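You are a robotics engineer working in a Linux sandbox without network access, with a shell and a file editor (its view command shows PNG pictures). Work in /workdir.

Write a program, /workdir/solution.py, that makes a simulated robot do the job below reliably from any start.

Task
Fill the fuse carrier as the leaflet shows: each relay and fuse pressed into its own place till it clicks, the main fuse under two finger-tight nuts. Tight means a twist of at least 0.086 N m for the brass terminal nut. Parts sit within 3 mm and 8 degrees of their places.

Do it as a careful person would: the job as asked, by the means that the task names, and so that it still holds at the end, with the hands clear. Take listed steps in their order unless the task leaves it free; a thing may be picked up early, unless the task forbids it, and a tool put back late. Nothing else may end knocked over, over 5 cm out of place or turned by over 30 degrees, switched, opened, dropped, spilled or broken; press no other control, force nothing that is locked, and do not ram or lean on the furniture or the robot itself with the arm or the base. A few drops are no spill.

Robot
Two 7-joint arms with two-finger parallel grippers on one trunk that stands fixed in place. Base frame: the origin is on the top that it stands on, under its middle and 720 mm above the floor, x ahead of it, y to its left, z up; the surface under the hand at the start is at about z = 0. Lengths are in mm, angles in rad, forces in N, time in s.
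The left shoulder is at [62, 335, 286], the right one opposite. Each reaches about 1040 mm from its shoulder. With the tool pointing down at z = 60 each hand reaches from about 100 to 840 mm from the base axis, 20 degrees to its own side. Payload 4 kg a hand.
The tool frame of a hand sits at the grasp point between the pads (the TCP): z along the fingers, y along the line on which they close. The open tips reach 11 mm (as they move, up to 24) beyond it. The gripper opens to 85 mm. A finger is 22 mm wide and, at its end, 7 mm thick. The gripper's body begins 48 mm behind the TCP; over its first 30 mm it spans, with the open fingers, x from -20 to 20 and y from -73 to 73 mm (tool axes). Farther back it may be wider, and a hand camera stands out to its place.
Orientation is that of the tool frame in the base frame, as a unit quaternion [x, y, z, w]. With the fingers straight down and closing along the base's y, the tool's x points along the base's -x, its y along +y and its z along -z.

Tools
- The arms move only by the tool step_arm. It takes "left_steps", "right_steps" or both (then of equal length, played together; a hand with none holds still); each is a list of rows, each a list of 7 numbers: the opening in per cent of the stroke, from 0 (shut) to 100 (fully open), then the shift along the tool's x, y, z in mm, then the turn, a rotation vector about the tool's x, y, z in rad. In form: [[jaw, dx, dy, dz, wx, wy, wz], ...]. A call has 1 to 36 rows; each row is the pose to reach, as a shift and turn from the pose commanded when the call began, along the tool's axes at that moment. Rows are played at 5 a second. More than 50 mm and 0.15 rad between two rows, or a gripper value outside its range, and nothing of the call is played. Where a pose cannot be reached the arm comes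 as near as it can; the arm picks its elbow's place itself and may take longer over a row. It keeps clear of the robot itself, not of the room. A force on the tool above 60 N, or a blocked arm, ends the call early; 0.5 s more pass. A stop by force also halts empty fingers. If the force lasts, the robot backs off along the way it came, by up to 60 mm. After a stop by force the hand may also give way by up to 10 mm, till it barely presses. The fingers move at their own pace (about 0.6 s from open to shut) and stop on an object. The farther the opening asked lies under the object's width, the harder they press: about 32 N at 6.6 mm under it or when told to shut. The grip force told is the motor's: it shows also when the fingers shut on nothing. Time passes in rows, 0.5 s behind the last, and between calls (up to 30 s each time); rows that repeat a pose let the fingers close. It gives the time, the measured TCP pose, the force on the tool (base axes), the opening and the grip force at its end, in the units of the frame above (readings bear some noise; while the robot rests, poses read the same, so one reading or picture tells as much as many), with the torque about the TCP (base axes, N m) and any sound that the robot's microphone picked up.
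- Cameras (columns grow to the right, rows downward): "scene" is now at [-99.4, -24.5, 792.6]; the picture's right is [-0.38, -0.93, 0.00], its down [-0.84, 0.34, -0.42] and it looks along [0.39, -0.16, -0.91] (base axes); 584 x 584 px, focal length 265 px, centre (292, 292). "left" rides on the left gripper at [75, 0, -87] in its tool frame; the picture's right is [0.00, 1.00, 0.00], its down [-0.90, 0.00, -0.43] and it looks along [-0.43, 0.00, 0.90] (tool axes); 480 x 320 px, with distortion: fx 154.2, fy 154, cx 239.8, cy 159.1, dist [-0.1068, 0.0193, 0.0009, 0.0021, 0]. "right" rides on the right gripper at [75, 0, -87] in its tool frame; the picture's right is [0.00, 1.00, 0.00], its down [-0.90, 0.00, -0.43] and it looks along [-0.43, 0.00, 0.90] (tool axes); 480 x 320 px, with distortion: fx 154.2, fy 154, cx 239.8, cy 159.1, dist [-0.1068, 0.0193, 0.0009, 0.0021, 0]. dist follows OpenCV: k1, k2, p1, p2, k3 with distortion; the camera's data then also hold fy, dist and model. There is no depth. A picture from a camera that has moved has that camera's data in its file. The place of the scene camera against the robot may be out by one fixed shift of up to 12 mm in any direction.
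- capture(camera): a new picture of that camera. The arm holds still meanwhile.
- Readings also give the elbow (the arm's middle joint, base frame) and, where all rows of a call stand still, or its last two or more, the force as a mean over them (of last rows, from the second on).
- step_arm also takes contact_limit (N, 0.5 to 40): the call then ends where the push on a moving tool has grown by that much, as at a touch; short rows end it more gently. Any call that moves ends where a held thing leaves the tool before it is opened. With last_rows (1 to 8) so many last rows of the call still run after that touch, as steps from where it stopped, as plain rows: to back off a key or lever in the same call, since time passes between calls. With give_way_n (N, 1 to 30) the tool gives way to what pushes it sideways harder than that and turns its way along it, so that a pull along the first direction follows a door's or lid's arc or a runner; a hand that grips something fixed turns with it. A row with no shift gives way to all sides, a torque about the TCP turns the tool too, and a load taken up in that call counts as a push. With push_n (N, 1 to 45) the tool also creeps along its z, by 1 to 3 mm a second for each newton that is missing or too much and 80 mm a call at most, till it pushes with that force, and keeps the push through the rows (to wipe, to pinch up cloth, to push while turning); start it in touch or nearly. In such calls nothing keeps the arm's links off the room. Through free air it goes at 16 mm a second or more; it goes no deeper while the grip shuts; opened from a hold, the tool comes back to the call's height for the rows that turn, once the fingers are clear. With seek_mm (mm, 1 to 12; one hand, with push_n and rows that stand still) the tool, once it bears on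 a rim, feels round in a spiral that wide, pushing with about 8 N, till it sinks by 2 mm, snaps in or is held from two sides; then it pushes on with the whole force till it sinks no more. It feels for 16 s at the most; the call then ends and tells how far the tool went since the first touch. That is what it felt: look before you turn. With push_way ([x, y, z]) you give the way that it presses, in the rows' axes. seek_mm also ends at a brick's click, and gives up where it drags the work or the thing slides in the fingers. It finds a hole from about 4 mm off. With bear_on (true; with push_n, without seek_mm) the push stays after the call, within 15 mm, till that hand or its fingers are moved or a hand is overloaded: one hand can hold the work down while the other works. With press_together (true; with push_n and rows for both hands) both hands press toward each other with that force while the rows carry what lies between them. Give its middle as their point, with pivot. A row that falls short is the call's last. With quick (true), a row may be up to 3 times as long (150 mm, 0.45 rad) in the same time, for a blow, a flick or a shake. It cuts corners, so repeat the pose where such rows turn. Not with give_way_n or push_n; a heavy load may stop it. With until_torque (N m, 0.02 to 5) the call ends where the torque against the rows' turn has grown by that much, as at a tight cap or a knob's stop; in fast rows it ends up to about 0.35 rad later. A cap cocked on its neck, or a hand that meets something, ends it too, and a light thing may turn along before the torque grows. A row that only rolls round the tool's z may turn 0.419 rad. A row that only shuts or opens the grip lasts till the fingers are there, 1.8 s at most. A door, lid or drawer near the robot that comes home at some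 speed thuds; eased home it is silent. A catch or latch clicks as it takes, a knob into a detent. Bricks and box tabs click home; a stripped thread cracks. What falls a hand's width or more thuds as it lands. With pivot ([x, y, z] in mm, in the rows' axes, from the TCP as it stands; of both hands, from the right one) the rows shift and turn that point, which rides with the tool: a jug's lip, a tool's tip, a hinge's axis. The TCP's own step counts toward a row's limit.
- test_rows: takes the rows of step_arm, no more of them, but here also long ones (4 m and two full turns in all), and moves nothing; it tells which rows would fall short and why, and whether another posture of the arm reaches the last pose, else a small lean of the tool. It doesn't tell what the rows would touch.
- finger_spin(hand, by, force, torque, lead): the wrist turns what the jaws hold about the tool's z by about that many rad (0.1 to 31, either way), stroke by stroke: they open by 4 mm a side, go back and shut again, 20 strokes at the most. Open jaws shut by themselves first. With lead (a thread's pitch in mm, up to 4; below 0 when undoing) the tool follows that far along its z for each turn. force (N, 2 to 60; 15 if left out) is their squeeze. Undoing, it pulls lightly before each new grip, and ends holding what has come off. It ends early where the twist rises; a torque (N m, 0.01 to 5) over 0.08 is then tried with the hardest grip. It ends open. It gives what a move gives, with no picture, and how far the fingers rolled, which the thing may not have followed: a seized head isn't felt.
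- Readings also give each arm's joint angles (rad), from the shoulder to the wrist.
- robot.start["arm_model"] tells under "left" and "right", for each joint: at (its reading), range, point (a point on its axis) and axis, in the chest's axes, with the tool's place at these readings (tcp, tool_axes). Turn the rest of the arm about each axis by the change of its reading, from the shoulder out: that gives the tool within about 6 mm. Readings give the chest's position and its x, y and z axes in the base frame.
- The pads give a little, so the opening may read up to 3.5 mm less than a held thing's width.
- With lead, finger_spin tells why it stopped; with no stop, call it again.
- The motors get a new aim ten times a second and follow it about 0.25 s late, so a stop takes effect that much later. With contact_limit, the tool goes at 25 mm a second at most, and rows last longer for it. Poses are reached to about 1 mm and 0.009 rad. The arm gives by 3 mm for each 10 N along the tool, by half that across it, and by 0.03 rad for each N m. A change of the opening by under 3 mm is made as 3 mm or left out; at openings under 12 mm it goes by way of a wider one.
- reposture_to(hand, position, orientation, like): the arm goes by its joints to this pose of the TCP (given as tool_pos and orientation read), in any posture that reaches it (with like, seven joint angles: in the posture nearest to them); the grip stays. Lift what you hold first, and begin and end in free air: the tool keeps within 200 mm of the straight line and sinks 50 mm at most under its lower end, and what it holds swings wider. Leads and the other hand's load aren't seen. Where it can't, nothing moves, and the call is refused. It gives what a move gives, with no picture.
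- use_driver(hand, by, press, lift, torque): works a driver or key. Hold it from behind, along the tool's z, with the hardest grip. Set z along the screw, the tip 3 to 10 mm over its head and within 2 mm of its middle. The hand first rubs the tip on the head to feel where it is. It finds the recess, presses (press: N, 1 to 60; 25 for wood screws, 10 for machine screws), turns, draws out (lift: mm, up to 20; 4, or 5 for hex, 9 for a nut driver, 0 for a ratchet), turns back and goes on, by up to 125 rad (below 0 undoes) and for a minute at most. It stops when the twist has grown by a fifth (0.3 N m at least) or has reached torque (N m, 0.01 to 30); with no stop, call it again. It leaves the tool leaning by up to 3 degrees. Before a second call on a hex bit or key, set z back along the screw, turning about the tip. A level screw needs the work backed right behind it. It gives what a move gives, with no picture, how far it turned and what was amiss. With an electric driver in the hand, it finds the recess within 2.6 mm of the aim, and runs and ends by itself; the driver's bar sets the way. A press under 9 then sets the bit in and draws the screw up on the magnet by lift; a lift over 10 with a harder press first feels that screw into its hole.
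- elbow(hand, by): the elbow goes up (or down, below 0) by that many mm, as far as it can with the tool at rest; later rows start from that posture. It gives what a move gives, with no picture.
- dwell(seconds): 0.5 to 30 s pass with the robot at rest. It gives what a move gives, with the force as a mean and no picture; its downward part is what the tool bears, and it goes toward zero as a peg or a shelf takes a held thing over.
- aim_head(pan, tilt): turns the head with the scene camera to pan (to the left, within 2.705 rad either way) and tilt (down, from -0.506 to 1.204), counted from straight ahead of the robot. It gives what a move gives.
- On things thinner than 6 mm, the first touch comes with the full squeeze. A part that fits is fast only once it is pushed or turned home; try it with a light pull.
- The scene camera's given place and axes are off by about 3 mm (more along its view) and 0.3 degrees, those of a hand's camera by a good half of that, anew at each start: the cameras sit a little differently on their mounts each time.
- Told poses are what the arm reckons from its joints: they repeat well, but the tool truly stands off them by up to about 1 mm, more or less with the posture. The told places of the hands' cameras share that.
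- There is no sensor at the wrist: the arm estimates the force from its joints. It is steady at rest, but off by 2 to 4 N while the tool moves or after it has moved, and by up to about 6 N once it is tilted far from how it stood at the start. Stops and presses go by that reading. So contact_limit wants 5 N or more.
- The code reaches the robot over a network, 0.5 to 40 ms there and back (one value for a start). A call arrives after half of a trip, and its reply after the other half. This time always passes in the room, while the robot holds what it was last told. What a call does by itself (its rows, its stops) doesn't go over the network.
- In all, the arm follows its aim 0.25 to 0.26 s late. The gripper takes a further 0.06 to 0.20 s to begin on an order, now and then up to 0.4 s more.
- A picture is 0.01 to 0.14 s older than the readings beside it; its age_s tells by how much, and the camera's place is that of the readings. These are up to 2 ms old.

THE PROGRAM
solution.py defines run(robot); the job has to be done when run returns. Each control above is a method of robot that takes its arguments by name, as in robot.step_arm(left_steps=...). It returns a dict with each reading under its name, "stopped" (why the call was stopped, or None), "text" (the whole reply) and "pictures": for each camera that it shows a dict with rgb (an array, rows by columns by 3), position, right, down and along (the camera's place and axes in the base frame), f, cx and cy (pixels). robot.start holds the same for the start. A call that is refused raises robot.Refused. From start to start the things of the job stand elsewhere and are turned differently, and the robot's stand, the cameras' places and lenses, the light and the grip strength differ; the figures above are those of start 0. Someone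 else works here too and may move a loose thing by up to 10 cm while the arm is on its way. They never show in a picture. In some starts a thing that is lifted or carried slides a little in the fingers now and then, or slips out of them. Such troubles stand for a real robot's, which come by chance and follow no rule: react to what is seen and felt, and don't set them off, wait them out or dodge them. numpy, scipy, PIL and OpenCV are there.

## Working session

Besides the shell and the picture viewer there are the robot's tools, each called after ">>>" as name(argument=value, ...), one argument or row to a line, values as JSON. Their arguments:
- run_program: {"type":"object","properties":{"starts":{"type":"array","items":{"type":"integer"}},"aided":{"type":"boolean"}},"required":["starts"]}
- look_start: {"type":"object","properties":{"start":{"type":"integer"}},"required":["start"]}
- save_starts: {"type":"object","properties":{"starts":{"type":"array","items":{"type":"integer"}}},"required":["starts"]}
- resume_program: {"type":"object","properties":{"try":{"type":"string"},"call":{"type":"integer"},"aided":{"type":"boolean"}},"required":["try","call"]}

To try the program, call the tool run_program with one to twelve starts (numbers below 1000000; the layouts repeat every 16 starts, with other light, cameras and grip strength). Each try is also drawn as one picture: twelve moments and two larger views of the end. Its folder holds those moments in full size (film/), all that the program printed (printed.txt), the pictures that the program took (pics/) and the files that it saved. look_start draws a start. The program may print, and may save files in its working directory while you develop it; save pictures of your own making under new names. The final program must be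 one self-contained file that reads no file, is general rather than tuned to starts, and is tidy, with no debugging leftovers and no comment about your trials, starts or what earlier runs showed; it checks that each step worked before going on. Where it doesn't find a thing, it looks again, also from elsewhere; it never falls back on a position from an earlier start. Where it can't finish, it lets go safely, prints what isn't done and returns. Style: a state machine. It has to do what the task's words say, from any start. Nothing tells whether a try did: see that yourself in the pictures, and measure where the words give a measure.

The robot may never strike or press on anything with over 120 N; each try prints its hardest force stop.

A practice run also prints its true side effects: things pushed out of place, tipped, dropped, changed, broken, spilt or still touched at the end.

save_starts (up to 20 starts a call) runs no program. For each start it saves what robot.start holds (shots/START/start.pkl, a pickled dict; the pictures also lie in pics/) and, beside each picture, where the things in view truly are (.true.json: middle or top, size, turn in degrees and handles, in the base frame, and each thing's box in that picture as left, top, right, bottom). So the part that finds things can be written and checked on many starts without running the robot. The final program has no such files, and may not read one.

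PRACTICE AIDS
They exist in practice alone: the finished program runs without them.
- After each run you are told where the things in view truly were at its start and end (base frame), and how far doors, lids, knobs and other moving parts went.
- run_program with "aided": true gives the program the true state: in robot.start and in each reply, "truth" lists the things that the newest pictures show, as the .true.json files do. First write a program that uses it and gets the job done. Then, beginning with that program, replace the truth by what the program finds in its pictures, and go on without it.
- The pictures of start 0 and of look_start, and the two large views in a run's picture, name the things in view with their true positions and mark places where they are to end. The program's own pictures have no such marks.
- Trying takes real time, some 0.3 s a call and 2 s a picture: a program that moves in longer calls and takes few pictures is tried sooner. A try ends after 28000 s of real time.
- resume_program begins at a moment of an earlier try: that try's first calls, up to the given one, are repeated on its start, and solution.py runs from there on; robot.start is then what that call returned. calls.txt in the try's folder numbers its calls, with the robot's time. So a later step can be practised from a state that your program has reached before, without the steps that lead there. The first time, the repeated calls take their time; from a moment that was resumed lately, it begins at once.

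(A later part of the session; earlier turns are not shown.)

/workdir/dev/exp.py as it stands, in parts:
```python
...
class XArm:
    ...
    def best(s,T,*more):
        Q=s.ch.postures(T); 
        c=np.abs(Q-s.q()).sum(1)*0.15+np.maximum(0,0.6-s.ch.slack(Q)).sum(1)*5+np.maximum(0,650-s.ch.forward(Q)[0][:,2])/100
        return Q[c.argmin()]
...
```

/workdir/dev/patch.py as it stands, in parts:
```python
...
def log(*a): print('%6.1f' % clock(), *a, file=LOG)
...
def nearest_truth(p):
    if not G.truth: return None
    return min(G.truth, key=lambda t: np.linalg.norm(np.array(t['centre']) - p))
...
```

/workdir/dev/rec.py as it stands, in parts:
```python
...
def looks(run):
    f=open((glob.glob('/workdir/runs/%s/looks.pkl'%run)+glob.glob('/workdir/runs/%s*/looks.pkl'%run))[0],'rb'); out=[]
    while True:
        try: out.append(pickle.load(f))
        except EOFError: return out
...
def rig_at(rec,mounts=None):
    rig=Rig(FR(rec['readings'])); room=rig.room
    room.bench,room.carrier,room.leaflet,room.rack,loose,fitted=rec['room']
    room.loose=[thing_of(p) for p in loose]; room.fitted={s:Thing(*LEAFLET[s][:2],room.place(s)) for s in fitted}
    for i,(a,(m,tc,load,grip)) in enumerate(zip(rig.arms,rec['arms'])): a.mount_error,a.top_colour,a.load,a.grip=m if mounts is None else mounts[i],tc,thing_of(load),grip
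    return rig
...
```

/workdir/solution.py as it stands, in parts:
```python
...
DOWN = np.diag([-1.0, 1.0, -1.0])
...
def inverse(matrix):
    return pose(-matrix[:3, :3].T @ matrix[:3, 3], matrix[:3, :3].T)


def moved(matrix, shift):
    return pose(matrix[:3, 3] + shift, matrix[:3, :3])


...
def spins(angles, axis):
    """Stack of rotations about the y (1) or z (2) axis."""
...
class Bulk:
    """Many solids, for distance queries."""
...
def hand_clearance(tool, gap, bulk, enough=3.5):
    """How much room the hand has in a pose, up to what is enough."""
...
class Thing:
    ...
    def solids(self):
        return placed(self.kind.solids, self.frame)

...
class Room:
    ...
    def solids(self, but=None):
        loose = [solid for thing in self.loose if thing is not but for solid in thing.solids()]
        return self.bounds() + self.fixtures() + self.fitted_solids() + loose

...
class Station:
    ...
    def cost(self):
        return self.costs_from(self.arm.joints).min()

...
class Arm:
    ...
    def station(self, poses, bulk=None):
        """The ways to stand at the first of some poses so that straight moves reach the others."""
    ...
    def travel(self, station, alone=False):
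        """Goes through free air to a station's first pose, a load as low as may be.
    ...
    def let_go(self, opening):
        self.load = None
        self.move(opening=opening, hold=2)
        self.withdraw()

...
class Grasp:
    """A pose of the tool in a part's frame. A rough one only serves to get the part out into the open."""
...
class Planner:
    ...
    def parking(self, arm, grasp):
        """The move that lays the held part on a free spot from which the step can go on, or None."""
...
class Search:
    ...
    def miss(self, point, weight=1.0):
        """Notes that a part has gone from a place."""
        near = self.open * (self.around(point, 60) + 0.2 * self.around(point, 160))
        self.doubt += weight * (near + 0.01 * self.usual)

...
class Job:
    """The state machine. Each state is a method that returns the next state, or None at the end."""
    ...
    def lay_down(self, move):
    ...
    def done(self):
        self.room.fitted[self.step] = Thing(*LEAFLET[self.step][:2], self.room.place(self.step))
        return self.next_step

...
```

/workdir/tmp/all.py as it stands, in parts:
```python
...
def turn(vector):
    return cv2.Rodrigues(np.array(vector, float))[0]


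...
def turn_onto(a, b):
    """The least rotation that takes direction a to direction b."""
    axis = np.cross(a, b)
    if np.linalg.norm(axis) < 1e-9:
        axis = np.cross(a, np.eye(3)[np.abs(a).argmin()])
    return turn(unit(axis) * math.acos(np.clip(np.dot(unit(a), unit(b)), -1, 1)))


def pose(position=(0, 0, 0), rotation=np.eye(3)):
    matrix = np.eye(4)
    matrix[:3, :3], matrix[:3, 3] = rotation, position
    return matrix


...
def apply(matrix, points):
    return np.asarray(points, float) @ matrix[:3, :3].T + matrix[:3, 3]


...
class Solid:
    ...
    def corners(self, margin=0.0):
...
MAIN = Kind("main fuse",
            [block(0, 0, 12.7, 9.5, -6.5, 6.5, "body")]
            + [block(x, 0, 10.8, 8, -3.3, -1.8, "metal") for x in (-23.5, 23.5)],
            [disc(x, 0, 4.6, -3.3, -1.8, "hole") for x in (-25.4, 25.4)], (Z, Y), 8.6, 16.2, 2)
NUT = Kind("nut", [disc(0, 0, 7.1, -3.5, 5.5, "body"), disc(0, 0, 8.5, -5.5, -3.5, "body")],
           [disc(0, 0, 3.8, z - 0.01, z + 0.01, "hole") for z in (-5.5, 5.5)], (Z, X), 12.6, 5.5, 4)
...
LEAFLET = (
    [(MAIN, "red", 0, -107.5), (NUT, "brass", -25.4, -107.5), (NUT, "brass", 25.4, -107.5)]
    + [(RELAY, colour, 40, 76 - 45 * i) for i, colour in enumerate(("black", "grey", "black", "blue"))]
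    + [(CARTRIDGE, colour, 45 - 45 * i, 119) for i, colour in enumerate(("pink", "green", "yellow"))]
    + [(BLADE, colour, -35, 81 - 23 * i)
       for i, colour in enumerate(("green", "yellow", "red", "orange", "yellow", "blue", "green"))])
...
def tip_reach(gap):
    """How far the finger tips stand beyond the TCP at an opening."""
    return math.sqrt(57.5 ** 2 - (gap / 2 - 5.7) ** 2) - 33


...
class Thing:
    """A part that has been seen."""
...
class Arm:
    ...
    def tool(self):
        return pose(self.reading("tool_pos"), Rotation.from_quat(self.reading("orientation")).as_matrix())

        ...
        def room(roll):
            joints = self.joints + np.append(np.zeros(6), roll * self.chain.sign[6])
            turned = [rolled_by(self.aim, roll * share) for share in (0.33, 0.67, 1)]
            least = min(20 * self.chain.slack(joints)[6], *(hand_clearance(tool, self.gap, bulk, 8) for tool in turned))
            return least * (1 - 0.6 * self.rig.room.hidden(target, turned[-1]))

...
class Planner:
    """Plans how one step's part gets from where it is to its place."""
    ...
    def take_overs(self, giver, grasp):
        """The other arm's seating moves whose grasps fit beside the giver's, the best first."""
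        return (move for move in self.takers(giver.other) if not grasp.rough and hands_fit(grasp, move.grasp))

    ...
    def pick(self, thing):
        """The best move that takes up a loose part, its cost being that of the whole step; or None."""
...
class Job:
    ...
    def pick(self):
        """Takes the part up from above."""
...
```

View /workdir/tmp/a.png

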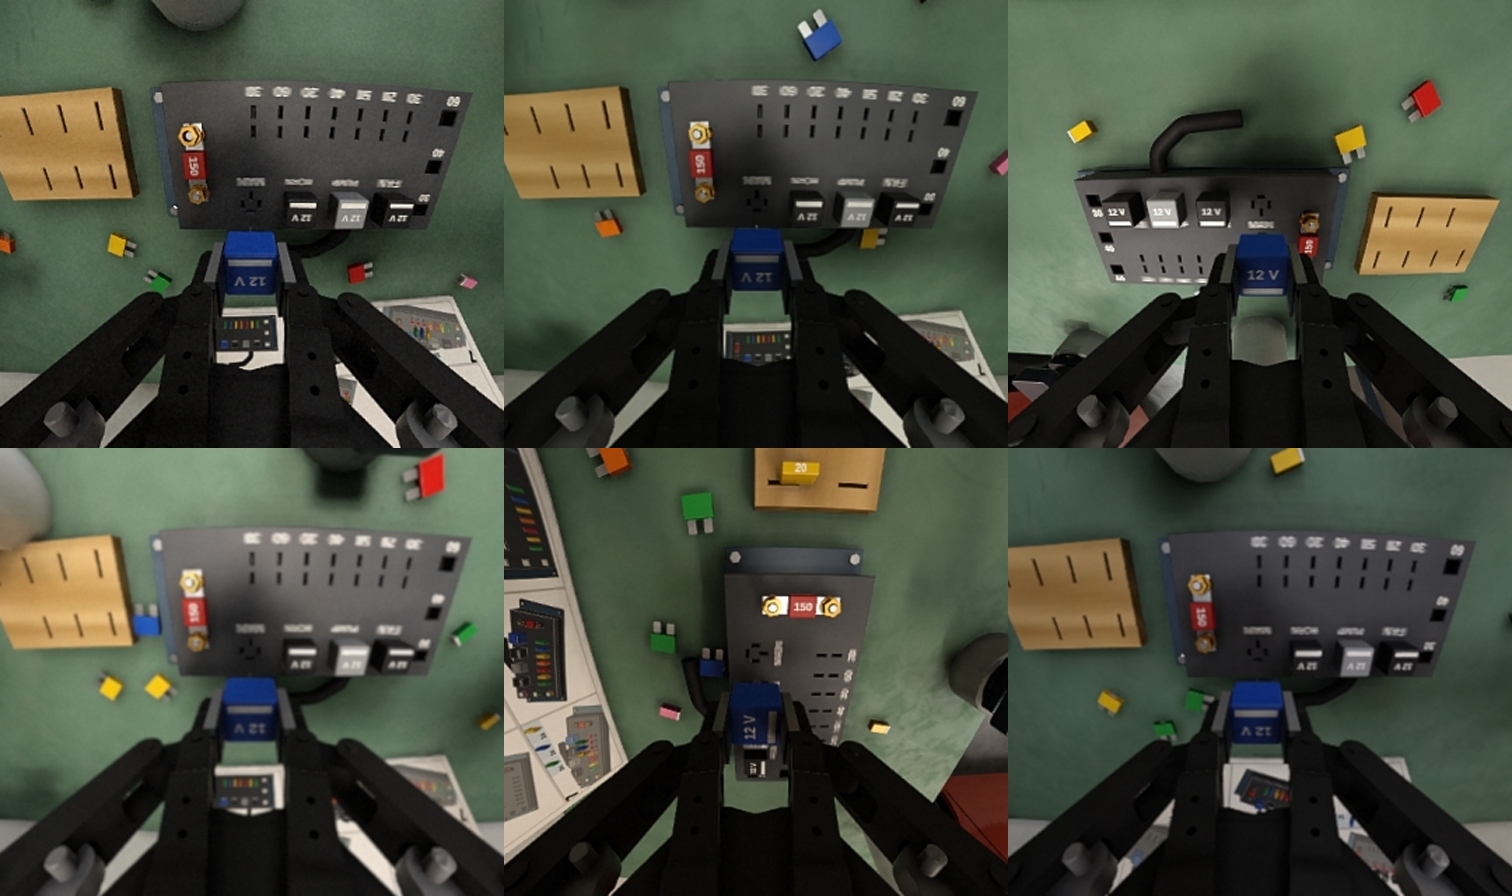

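```bash
cd /workdir && cat > dev/b3.py <<'EOF'
import glob,re,sys,numpy as np
V=lambda s: np.array([float(x) for x in s.split()])
for f in sorted(glob.glob('/workdir/runs/01[7-9]*/log.txt')+glob.glob('/workdir/runs/02*/log.txt')):
    T=open(f).read().split('\n'); c=None
    for i,l in enumerate(T):
        if c is None and '  carrier' in l: c=V(re.findall(r'\] \[([-\d. ]+)\] yaw',l)[0])
        if ('left the fingers' in l or 'held thing left' in l and 'TROUBLE' in l) and 'start40' not in f:
            P=re.findall(r'\[([-\d. ]+)\] gap',T[i-1]); 
            if not P: continue
            p=V(P[0])-c; name=' '.join(l.split()[3:5]); land=''
            step=[x for x in T[i:i+3] if 'STATE' in x][0].split('step')[1].split()[0]
            ex=None
            for j in range(i,len(T)):
                if 'examine' in T[j]: ex=T[j]
                if 'STATE pick' in T[j] or 'STATE done' in T[j] or 'give_up' in T[j]:
                    m=ex and re.findall(r'-> (.*?) m[\d.]+ at \[([-\d. ]+)\] z(\[.*?\])',ex)
                    land='%s %s %s dt %.0f'%(m[0][0],(V(m[0][1])-[*c[:2],0]).round(),m[0][2],float(T[j].split()[0])-float(l.split()[0])) if m else T[j][:40]; break
            print(f.split('/')[3],name,p.round(),'OVER' if abs(p[0])<70 and abs(p[1])<135 else '','->',land)
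EOF
python3 dev/b3.py
```

```text
017_start16 brass nut [175. 230.  65.]  -> brass nut [144. 198.   6.] [0.0, 0.0, 1.0] dt 80
017_start16 green blade [117. 157. 138.]  -> green blade fuse [155. 425.   4.] [-0.03, -1.0, 0.0] dt 46
017_start17 black relay [119.  78. 139.]  -> black relay [189.  20.  14.] [0.92, 0.39, 0.0] dt 55
017_start17 red blade [-29. -76. 104.] OVER -> red blade fuse [-11. -60.  46.] [-0.01, -1.0, 0.0] dt 17
017_start20 blue relay [ 42. 374.  84.]  -> blue relay [-74. 489.  14.] [0.81, -0.58, 0.0] dt 28
017_start21 pink cartridge [-35. 218.  48.]  -> pink cartridge fuse [ 11. 302.   7.] [-0.73, -0.68, 0.0] dt 15
017_start21 pink cartridge [ 24. 270.  44.]  -> pink cartridge fuse [ 22. 308.   6.] [-0.03, -1.0, 0.0] dt 14
017_start21 green cartridge [-88. 206. 135.]  -> green cartridge fuse [-85.  -6.   8.] [-0.41, 0.91, 0.01] dt 327
017_start21 yellow blade [ -7. 164.  84.]  -> yellow blade fuse [ -76. -156.    9.] [-0.88, -0.4, -0.28] dt 12
017_start23 blue relay [ 46. 269.  48.]  -> blue relay [ 57. 281.  14.] [-0.87, -0.49, 0.0] dt 14
017_start23 blue relay [ 85. 402. 193.]  -> blue relay [ 68. 408.  14.] [0.94, 0.34, 0.0] dt 16
017_start23 green cartridge [ 23. 313.  39.]  -> green cartridge fuse [  9. 338.   6.] [0.6, -0.8, 0.0] dt 25
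018_start28 stroke was [-40. -99.  35.] OVER ->  480.8 STATE give_up brass nut for (-25,
018_start28 stroke was [-39. -98.  35.] OVER ->  480.8 STATE give_up brass nut for (-25,
018_start28 stroke was [ -40. -100.   35.] OVER ->  480.8 STATE give_up brass nut for (-25,
018_start28 stroke was [ -40. -100.   35.] OVER ->  480.8 STATE give_up brass nut for (-25,
018_start28 stroke was [-40. -99.  36.] OVER ->  480.8 STATE give_up brass nut for (-25,
018_start28 stroke was [-40. -99.  35.] OVER ->  480.8 STATE give_up brass nut for (-25,
018_start28 stroke was [ -40. -100.   35.] OVER ->  480.8 STATE give_up brass nut for (-25,
018_start28 stroke was [ -40. -100.   34.] OVER ->  480.8 STATE give_up brass nut for (-25,
018_start28 stroke was [ -40. -100.   36.] OVER ->  480.8 STATE give_up brass nut for (-25,
018_start28 stroke was [ -40. -100.   34.] OVER ->  480.8 STATE give_up brass nut for (-25,
018_start28 stroke was [-39. -99.  35.] OVER ->  480.8 STATE give_up brass nut for (-25,
018_start28 stroke was [ -40. -100.   35.] OVER ->  480.8 STATE give_up brass nut for (-25,
018_start28 stroke was [-40. -99.  35.] OVER ->  480.8 STATE give_up brass nut for (-25,
018_start28 yellow cartridge [174. 134. 308.]  -> yellow cartridge fuse [101.   7.   7.] [0.09, -1.0, 0.01] dt 26
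018_start30 black relay [ 38. 335. 126.]  -> black relay [139.  27.  14.] [-0.24, 0.97, 0.0] dt 20
020_start120 green cartridge [118. 166.  35.]  -> green cartridge fuse [89. 99. 14.] [0.0, -0.0, -1.0] dt 29
020_start41 blue relay [111.  85. 102.]  -> blue relay [167. 125.  14.] [0.99, 0.15, 0.0] dt 25
020_start41 yellow cartridge [-62. 204.  95.]  -> yellow cartridge fuse [-92.  82.   6.] [-0.86, 0.52, 0.0] dt 18
020_start41 green blade [ 102. -143.   57.]  -> green blade fuse [ 249. -220.    4.] [-0.49, 0.87, 0.0] dt 16
020_start43 red blade [-27.  34.  50.] OVER -> red blade fuse [-30.  33.  59.] [0.0, 0.0, 1.0] dt 27
020_start43 orange blade [-26.  10.  46.] OVER -> orange blade fuse [-37.  15.  59.] [0.0, 0.0, 1.0] dt 17
020_start44 black relay [ 97. 168.  82.]  -> black relay [ 81. 191.  14.] [-0.87, -0.5, 0.0] dt 18
020_start53 blue relay [ 10. 320.  90.]  -> blue relay [ 61. 345.  14.] [-0.35, -0.94, 0.0] dt 19
020_start53 pink cartridge [ 70. 221.  74.]  -> pink cartridge fuse [ 58. 313.   6.] [1.0, 0.01, 0.0] dt 14
023_start59 yellow blade [-41.  63.  46.] OVER -> yellow blade fuse [  98. -249.    4.] [0.67, 0.74, 0.0] dt 41
023_start59 yellow blade [-40.  59.  63.] OVER -> yellow blade fuse [-8. 58. 48.] [1.0, -0.06, -0.01] dt 42
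023_start59 yellow blade [-42.  59.  77.] OVER -> yellow blade fuse [-38.  23.  47.] [0.17, 0.98, -0.02] dt 14
023_start59 yellow blade [-42.  59.  64.] OVER -> yellow blade fuse [-4. 52. 47.] [-0.89, 0.45, -0.03] dt 29
023_start59 yellow blade [-41.  61.  51.] OVER -> 2635.2 STATE done yellow blade fuse for 
027_start136 blue relay [123. 137. 185.]  -> blue relay [166. -39.  15.] [0.77, 0.63, -0.04] dt 16
027_start70 left arm [245. 194. 189.]  -> red blade fuse [ 142. -147.    4.] [-0.43, -0.9, 0.0] dt 12
027_start71 brass nut [-96.  68.  68.]  -> brass nut [-172.  142.    6.] [0.0, 0.0, 1.0] dt 10
027_start71 grey relay [ 23. 160.  87.]  -> grey relay [-63. 209.  14.] [0.61, -0.8, 0.0] dt 25
027_start71 grey relay [-16. 251. 151.]  -> grey relay [-75. 363.  14.] [-0.84, 0.54, 0.0] dt 23
027_start80 green cartridge [ 10. 253.  33.]  -> green cartridge fuse [ 98. 218.   6.] [-0.16, -0.99, 0.0] dt 31
```

```bash
cd /workdir && cat dev/fake.py | cut -c1-260; cat dev/many.sh; cat dev/build.py
```

```text
# kinematic stand-in for the robot: checks planning and state logic (vision replaced by truth)
exec(open('/workdir/dev/ld.py').read())
import sys,copy
S=int(sys.argv[1]); VERB='-v' in sys.argv; rng=np.random.default_rng(S)
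rig0,st0=rig_of(S%16); R0=rig0.room
def all_truth(s):
    out={}
    for cam in ('scene','left','right'):
        for t in truth_of(s,cam): out[(t['name'],tuple(t['centre']))]=t
    return list(out.values())
R0.carrier=pose((*R0.carrier[:2,3],42))
if S>=16:
    c=np.array([rng.uniform(175,285),rng.uniform(-270,135),42]); sh=c-R0.carrier[:3,3]
    R0.carrier=pose(c); R0.leaflet=pose((c[0]+rng.uniform(190,250),c[1]+rng.uniform(-50,250),0)); R0.bench=np.array([[-50,min(c[1]-620,-520)],[c[0]+460,max(c[1]+620,520)]])
R0.rack=moved(R0.carrier,(-18,-273,-24))
TRUE=[]
if S<16:
    for t in all_truth(S):
        k,c=true_kind(t['name'])
        if k: TRUE.append(Thing(k,c,true_frame(t)))
need=[(k,c) for k,c,_,_ in LEAFLET]
for t in TRUE: need.remove(t.sort)
def penetrates(t,others,m):
    pts=np.vstack([s.corners() for s in t.solids()]+[t.middle[None]])
    return Bulk(others).distance(pts).min()<m
for k,c in need:
    while True:
        up=k.rests[0]; f=pose((*(R0.carrier[:2,3]+rng.uniform((-200,-450),(200,450))),-(k.corners@up).min()),turn(Z*rng.uniform(0,7))@turn_onto(up,Z))
        t=Thing(k,c,f)
        if f[0,3]>85 and np.hypot(*f[:2,3])<640 and not penetrates(t,R0.fixtures(),6) and not penetrates(t,[s for x in TRUE for s in x.solids()],28) and not(apply(inverse(R0.leaflet),f[:3,3])[0]>-25 and abs(apply(inverse(R0.leaflet),f[:3,3])[1])<250): break
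    TRUE.append(t)
find_bench=lambda v:R0.bench; find_carrier=lambda v,b:R0.carrier; find_leaflet=lambda v,r:R0.leaflet; find_rack=lambda v,c:R0.rack
openings_in=lambda v,c,r:(np.zeros((20,3))+500,None); fit_carrier=lambda *a:(R0.carrier,np.eye(4))
Tints=lambda *a:None
def noisy(t,n):
    x=Thing(t.kind,t.colour,twisted(moved(t.frame,rng.normal(0,n,3)*(1,1,0.3)),Z*rng.normal(0,0.04*n)),0.9); x.true=t; x.others=[(RELAY,c) for c in PLAIN]*(t.colour in PLAIN); return x
def take_stock(view,room):
    for t in TRUE:
        if not getattr(t,'held',None) and not getattr(t,'home',0) and sees_well(view,t.middle) and view.shows(t.middle+Z*3,view.bare|view.rack) and not any(getattr(x,'true',None) is t for x in room.loose):
            x=noisy(t,1.2); x.blur=view.scale(t.middle); room.loose.append(x)
def examine(views,thing,room):
    t=min(TRUE,key=lambda t:np.linalg.norm(t.middle-thing.middle))
    return noisy(t,0.4) if any(v.shows(t.middle) for v in views) else print('HIDDEN',t.name,t.middle,[(v.eye,v.project(t.middle),v.shows(t.middle)) for v in views],[save('hid',grid([v.free*255*np.ones((3,1,1)) for v in views],1).transpose(1,2,0)) for _ in ()])
def held_frame(views,thing,tool,gap): return moved(thing.true.frame,rng.normal(0,0.4,3))
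def judge_shade(views,thing): return rng.uniform(-0.6,1.5)*(1 if thing.true.colour=='grey' else -1)
def judge_print(view,thing): return 12*(1 if thing.true.colour=='grey' else -1)
class Fake:
    class Refused(Exception): pass
    def __init__(s):
        s.start=dict(st0); s.r=dict(st0); s.A={a.hand:a for a in rig0.arms}; s.cmd={h:a.tool for h,a in s.A.items()}; s.t=0; s.warned=set()
        for h,a in s.A.items(): s.setq(h,a.joints)
        s.start=dict(s.r)
    def setq(s,h,q):
        _,_,p,r=s.A[h].chain.forward(q); T=pose(p[0],r[0])
        s.r.update({h+'_joint angles':list(q),h+'_tool_pos':list(p[0]),h+'_orientation':list(Rotation.from_matrix(r[0]).as_quat())}); rig0.readings=s.r
        for t in TRUE:
            if getattr(t,'held',None) and t.held[0][0]==h: t.frame=T@t.held[0][1]
    def audit(s,h,what):
        a=s.A[h]; free=[x for t in TRUE if not getattr(t,'held',None) and np.linalg.norm(t.middle-a.tool[:3,3])>(45 if what!='repo' else 0) for x in t.solids()]
        B=Bulk(R0.bounds()+R0.fixtures()+free); O=Bulk(a.other.solids())
        for tag,v in (('hand-room',hand_clearance(a.tool,a.gap,B)+ (0.0 if what!='repo' else -2)),('hand-other',hand_clearance(a.tool,a.gap,O)),('links',a.clearance(a.joints,Bulk(B.solids+O.solids),LINKS)[0]+3)):
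            if v<=0 and not(JOB.step in (1,2) and what!='repo' and 70<a.tool[2,3]<88 and hand_clearance(moved(a.tool,Z*8),a.gap,B)>0) and (tag,JOB.step,what) not in s.warned: s.warned.add((tag,JOB.step,what)); print('  !! %s %s %s %.1f step %s at'%(h,what,tag,
    def out(s,stopped=None,text=''): s.r.update(stopped=stopped,text=text); return dict(s.r)
    def reposture_to(s,hand,position,orientation,like):
        q0=np.array(s.r[hand+'_joint angles']); n=int(np.abs(q0-like).max()/0.08)+2; s.t+=np.abs(q0-like).max()/0.4+1
        for q in np.linspace(q0,like,n): s.setq(hand,q); s.audit(hand,'repo')
        s.cmd[hand]=s.A[hand].tool; return s.out()
    def goto(s,h,T):
        a=s.A[h]; q=a.joints; Q=a.chain.postures(T,q[0]+np.linspace(-.2,.2,21))
        if len(Q):
            d=np.linalg.norm(Q-q,axis=1)
            if d.min()<0.9: s.setq(h,Q[d.argmin()]); return True
        print('  !! unreachable',h,T[:3,3],JOB.step); return False
    def grip(s,h,gap):
        a=s.A[h]; T=a.tool
        if gap<5 and s.r.get(h+'_stud'): return
        s.r[h+'_stud']=False
        for t in sorted(TRUE,key=lambda t:not getattr(t,'held',None)):
            t.held=getattr(t,'held',[]); mine=[x for x in t.held if x[0]==h]
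            if mine:
                if gap>a.gap:
                    t.held=[(o,inverse(s.A[o].tool)@t.frame) for o,_ in t.held if o!=h]
                    if not t.held:
                        t.home=t.middle[2]>35
                        if not t.home:
                            up=max(np.vstack([np.eye(3),-np.eye(3)]),key=lambda u:t.frame[2,:3]@u); Rr=turn_onto(t.frame[:3,:3]@up,Z)@t.frame[:3,:3]
                            t.frame=pose((*t.middle[:2],-(t.kind.corners@up).min()),Rr)
                    break
                return
            elif gap<5 and np.linalg.norm(t.middle-apply(T,Z*20))<35:
                if getattr(t,'home',0):
                    if t.kind is NUT: gap=14.5 if T[2,3]<79.5 else 13; t.frame[2,3]=max(55,T[2,3]-25); s.r[h+'_finger_gap']=gap; s.r[h+'_stud']=True; break
                    continue
                sh=np.linspace(0,1,12)[:,None,None,None]; L=apply(inverse(T),np.vstack([(c[:,None]+sh*(c-c[:,None])).reshape(-1,3) for c in [x.corners() for x in t.solids()]]))
                L=L[(np.abs(L[:,0])<11)&(L[:,2]<24)&(np.abs(L[:,1])<a.gap/2+1)]
                if not len(L): continue
                gap=np.ptp(L[:,1])
                g=inverse(T)@t.frame; ax=np.abs(g[1,:3]).argmax()
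                if t.kind is not NUT and abs(g[1,ax])>0.97 and abs(gap-(t.kind.high-t.kind.low)[ax])<5: gap=(t.kind.high-t.kind.low)[ax]
                t.held=t.held+[(h,g)]; break
        s.r[h+'_finger_gap']=gap
    def step_arm(s,left_steps=None,right_steps=None,contact_limit=None,push_n=None,seek_mm=None,push_way=None,quick=None):
        h='left' if left_steps else 'right'; rows=left_steps or right_steps; assert len(rows)<=36,len(rows); base=s.cmd[h]; s.t+=len(rows)*0.2+0.5
        held=next((t for t in TRUE if getattr(t,'held',None) and t.held[0][0]==h),None)
        if push_n==6:
            T=base@pose(rows[-1][1:4]); t=min(TRUE,key=lambda t:np.linalg.norm(t.top-apply(base,Z*24))); print('  drag',t.name,t.middle,T[:3,3]-base[:3,3])
            t.frame=moved(t.frame,T[:3,3]-base[:3,3]); s.goto(h,T); s.cmd[h]=T; return s.out()
        if push_n:
            T=moved(base,Z*(42+held.kind.seat-held.middle[2])); s.goto(h,T); s.cmd[h]=T; s.t+=5
            err=apart(held.frame,R0.place(JOB.step))
            if err[0]>3: print('  !! seated off',err)
            return s.out('sank','heard: snap')
        for row in rows:
            T=base@pose(row[1:4],turn(row[4:])); s.grip(h,row[0]*0.85)
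            if not s.goto(h,T): break
            s.cmd[h]=T; s.audit(h,'step')
            if contact_limit and held and held.middle[2]<42+held.kind.seat+(1 if held.kind is MAIN else 9.8 if held.kind is NUT else held.kind.entry-1) and held.middle[2]>35 and np.linalg.norm(held.middle[:2]-R0.place(JOB.step)[:2,3])<5: return s.out('touch')
            if contact_limit==6 and not held and row is rows[-1]: return s.out('touch')
        return s.out()
    def finger_spin(s,hand,by,lead,torque):
        s.grip(hand,23); s.t+=6; T0=s.cmd[hand]
        for a in np.linspace(0,by,8): T=rolled_by(moved(T0,-Z*a/6.28*lead),a); s.goto(hand,T); s.cmd[hand]=T; s.audit(hand,'spin')
        for t in TRUE:
            if t.kind is NUT and getattr(t,'home',0): t.frame[2,3]=55
        return s.out('twist' if lead<1 else None,'fingers rolled: %.2f'%(by if lead>1 else 0))
    def capture(s,camera):
        if camera=='scene': return st0
        C=s.A[camera].tool@CAMERA_MOUNT; p=dict(st0['pictures'][camera]); s.t+=2
        p.update(position=C[:3,3],right=C[:3,0],down=C[:3,1],along=C[:3,2]); return {'pictures':{camera:p}}
    def aim_head(s,pan,tilt): return s.out()
F=Fake(); JOB=Job(F); seq=[]; last=[0,time.process_time()]
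def wrapstate(n):
    f=getattr(Job,n)
    def g(self):
        if n=='next_step':
            if VERB or any(x in seq for x in('drag','park','recover','give_up')): print(' ',self.step,self.title(self.step),' '.join(seq),'sim %.0f cpu %.1f'%(F.t-last[0],time.process_time()-last[1]))
            seq.clear(); last[:]=F.t,time.process_time()
        else: seq.append(n+('(%s)'%self.holder.hand[0] if n=='carry' else ''))
        return f(self)
    setattr(Job,n,g)
for n in 'survey calibrate next_step find inspect pick carry hand_over park line_up drag tighten recover give_up finish'.split(): wrapstate(n)
print('layout',S,R0.carrier[:2,3]); JOB.run(); print('  sim %.0f cpu %.0f'%(F.t,time.process_time()),__import__('resource').getrusage(0).ru_maxrss//1000)
#!/bin/bash
# usage: many.sh script starts...
sc=$1; shift; export OMP_NUM_THREADS=1
printf '%s\n' "$@" | xargs -P2 -I{} sh -c "timeout 500 python3 /workdir/dev/$sc.py {} > /workdir/tmp/f{}.txt 2>&1"
for s in "$@"; do echo "== $s"; grep -v '^layout' /workdir/tmp/f$s.txt | sed -E 's/(find ){3,}/find* /g; s/ (fuse )?for \([^)]*\)//' | cut -c1-200 | uniq | head -${N:-9}; done
# usage: build.py [dev [ONLY=...] [TIME_LIMIT=...]]
import glob,sys,re
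s=''.join(open(f).read() for f in sorted(glob.glob('/workdir/src/*.py')))
if len(sys.argv)>1:
    job=open('/workdir/src/60_job.py').read()
    states=sorted(set(re.findall(r'self\.(\w+)\b(?!\()',job))&set(re.findall(r'    def (\w+)\(self\):',job))-{'holder'})
    s+='\nONLY=None; TIME_LIMIT=4000; STATES=%r\n'%' '.join(states)+'\n'.join(sys.argv[2:])+'\n'+open('/workdir/dev/patch.py').read()
open('/workdir/solution.py','w').write(s); compile(s,'solution.py','exec'); print(len(s.split('\n')),'lines')
```

```bash
cd /workdir && cat > dev/b4.py <<'EOF'
exec(open('/workdir/dev/rec.py').read())
L=looks('027_start84')
for step,kind,ups in ((1,NUT,(X,-Z)),(0,MAIN,(Y,-Z))):
    rec=[r for r in L if r['state']=='inspect' and r['step']==step][0]
    for up in ups:
        for yaw in (0.3,2.0):
            rig=rig_at(rec); rig.room.loose=[]
            t=Thing(kind,LEAFLET[step][1],pose((330,rig.room.carrier[1,3]+(200 if rig.room.carrier[1,3]<0 else -200)*0+0*0-0,0)))
            t.frame=pose((260,rig.room.carrier[1,3]+260,-(kind.corners@up).min()),turn(Z*yaw)@turn_onto(up,Z))
            p=Planner(rig,step); t0=time.time(); m=p.pick(t)
            if not m: print(kind.name,up,None); continue
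            g=m.grasp; tk=next(p.take_overs(m.arm,g),None)
            f=lambda g:'w%.1f tip%s z%s y%s'%(g.width,apply(g.tool,Z*tip_reach(g.width)).round(1),g.tool[:3,2].round(2),g.tool[:3,1].round(2))
            print(kind.name,up,m.arm.hand,'cost %.1f'%m.cost,f(g),g.rough,'-> ',tk and f(tk.grasp),'%.1fs'%(time.time()-t0))
EOF
python3 dev/b4.py
```

```text
nut [1. 0. 0.] left cost 11.2 w17.0 tip[-2.2  0.  -8. ] z[-1.   0.   0.3] y[ 0. -1.  0.] False ->  w17.0 tip[0.  0.  2.3] z[ 0.  -0.1 -1. ] y[1. 0. 0.] 10.3s
nut [1. 0. 0.] left cost 12.1 w17.0 tip[-2.2  0.  -8. ] z[-1.   0.   0.3] y[0. 1. 0.] False ->  w17.0 tip[0.  0.  2.3] z[ 0.  -0.1 -1. ] y[1. 0. 0.] 3.8s
nut [-0. -0. -1.] left cost 8.9 w17.0 tip[0.  0.  0.5] z[0. 0. 1.] y[ 0. -1.  0.] False ->  w17.0 tip[ 0.   0.  -0.9] z[ 0.  -0.1 -1. ] y[1. 0. 0.] 1.4s
nut [-0. -0. -1.] left cost 8.9 w17.0 tip[0.  0.  0.5] z[0. 0. 1.] y[1. 0. 0.] False ->  w17.0 tip[ 0.   0.  -0.9] z[ 0.1  0.  -1. ] y[0. 1. 0.] 1.4s
main fuse [0. 1. 0.] left cost 10.2 w13.0 tip[-12.   -2.9   0. ] z[ 0.4 -0.9  0. ] y[0. 0. 1.] False ->  w19.0 tip[ 8.   0.  -3.7] z[-0.1  0.  -1. ] y[ 0. -1.  0.] 14.3s
main fuse [0. 1. 0.] left cost 10.5 w13.0 tip[-12.   -2.9   0. ] z[ 0.4 -0.9  0. ] y[0. 0. 1.] False ->  w19.0 tip[ 8.   0.  -3.7] z[-0.1  0.  -1. ] y[ 0. -1.  0.] 3.8s
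main fuse [-0. -0. -1.] left cost 9.1 w19.0 tip[ 0.   0.  -2.2] z[0. 0. 1.] y[ 0. -1.  0.] False ->  w19.0 tip[0.  0.  1.6] z[-0.1  0.  -1. ] y[ 0. -1.  0.] 3.2s
main fuse [-0. -0. -1.] left cost 9.1 w19.0 tip[ 0.   0.  -1.6] z[0.1 0.  1. ] y[ 0. -1.  0.] False ->  w19.0 tip[0.  0.  1.6] z[-0.1  0.  -1. ] y[ 0. -1.  0.] 2.1s
```

```bash
cd /workdir && cat > dev/tumble.py <<'EOF'


# ---- test: tumble the main fuse and the first nut
OVER = pose(rotation=turn(X * math.pi))
class T: done = {}; mode = None
_pick, _carry, _ex2 = Job.pick, Job.carry, examine
def pick(self):
    if T.mode is None: T.mode = int(abs(self.rig.robot.start['pictures']['scene']['rgb'].astype(int).sum())) % 2; log('MODE', T.mode)
    if self.step not in T.done and (T.mode + self.step) % 2 == 0:
        T.done[self.step] = 'flip'; self.thing.frame = self.thing.frame @ OVER; self.first = None
    return _pick(self)
def carry(self):
    arm = self.holder
    if T.done.get(self.step) == 'flip':
        if self.first is None: self.first = arm
        if arm is self.first: return _carry(self)
        T.done[self.step] = 'over'; self.grasp = Grasp(inverse(arm.grip), arm.gap, margin=0.05)
        self.lay_down(self.planner.parking(arm, self.grasp)); self.room.loose.remove(self.thing); self.search.miss(self.thing.middle, 3); log('TUMBLED flip', self.thing.middle)
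        self.room.tumbled = True
        return self.find
    if self.step not in T.done:
        T.done[self.step] = 'over'; self.grasp = Grasp(inverse(arm.grip), arm.gap, margin=0.05)
        m = self.planner.parking(arm, self.grasp); best = None; bulk = Bulk(self.room.solids())
        for yaw in np.arange(12) * math.pi / 6:
            for lean in (1.5, -1.5):
                tool = pose((*m.frame[:2, 3], 75), turn(Z * yaw) @ DOWN @ spins(lean, 1))
                st = hand_clearance(tool, 40, bulk, 9) > 8 and arm.station([tool, moved(tool, Z * 60)], bulk)
                if st and (not best or st.cost() < best.cost()): best = st
        arm.travel(best); arm.retreat = [best.poses[1]]; arm.let_go(50); self.search.miss(self.thing.middle, 3); log('TUMBLED drop', self.thing.middle)
        self.room.tumbled = True
        return self.find
    return _carry(self)
def examine(views, thing, room):
    t = _ex2(views, thing, room); n = t and nearest_truth(t.middle)
    if USE_TRUTH and n and t.kind in (MAIN, NUT) and n['tilt'] > 150 and t.frame[2, 2] > 0.7: t.frame = t.frame @ OVER; log('TRUTH FLIP')
    return t
Job.pick, Job.carry = pick, carry
Job.tighten = lambda self: self.done
EOF
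python3 dev/build.py dev TIME_LIMIT=1000 'ONLY=[0,1]' USE_TRUTH=True && cat dev/tumble.py >> solution.py && python3 -c "compile(open('solution.py').read(),'s','exec')"; tail -12 dev/patch.py
```

```text
2737 lines
        if name == 'line_up' or name == 'carry': log('  grasp w %.1f' % self.grasp.width, 'tip', apply(inverse(h.grip), Z * tip_reach(self.grasp.width)), 'z', inverse(h.grip)[:3, 2].round(2).tolist(), 'y', inverse(h.grip)[:3, 1].round(2).tolist(), self.grasp.rough)
        if clock() > TIME_LIMIT and name not in ('report', 'finish'): return self.report
        try: return f(self)
        except Trouble as e: log('TROUBLE', e); raise
    setattr(Job, name, g)
for _n in STATES.split(): wrap_state(_n)
def run(robot):
    G.job = Job(robot)
    if ONLY: G.job.to_do = list(ONLY); G.job.rounds = 5
    try: G.job.run()
    except Exception: log(traceback.format_exc()); print(traceback.format_exc()[-600:])
    log('END cpu %.0f' % time.process_time(), 'rss', __import__('resource').getrusage(0).ru_maxrss // 1000)
```

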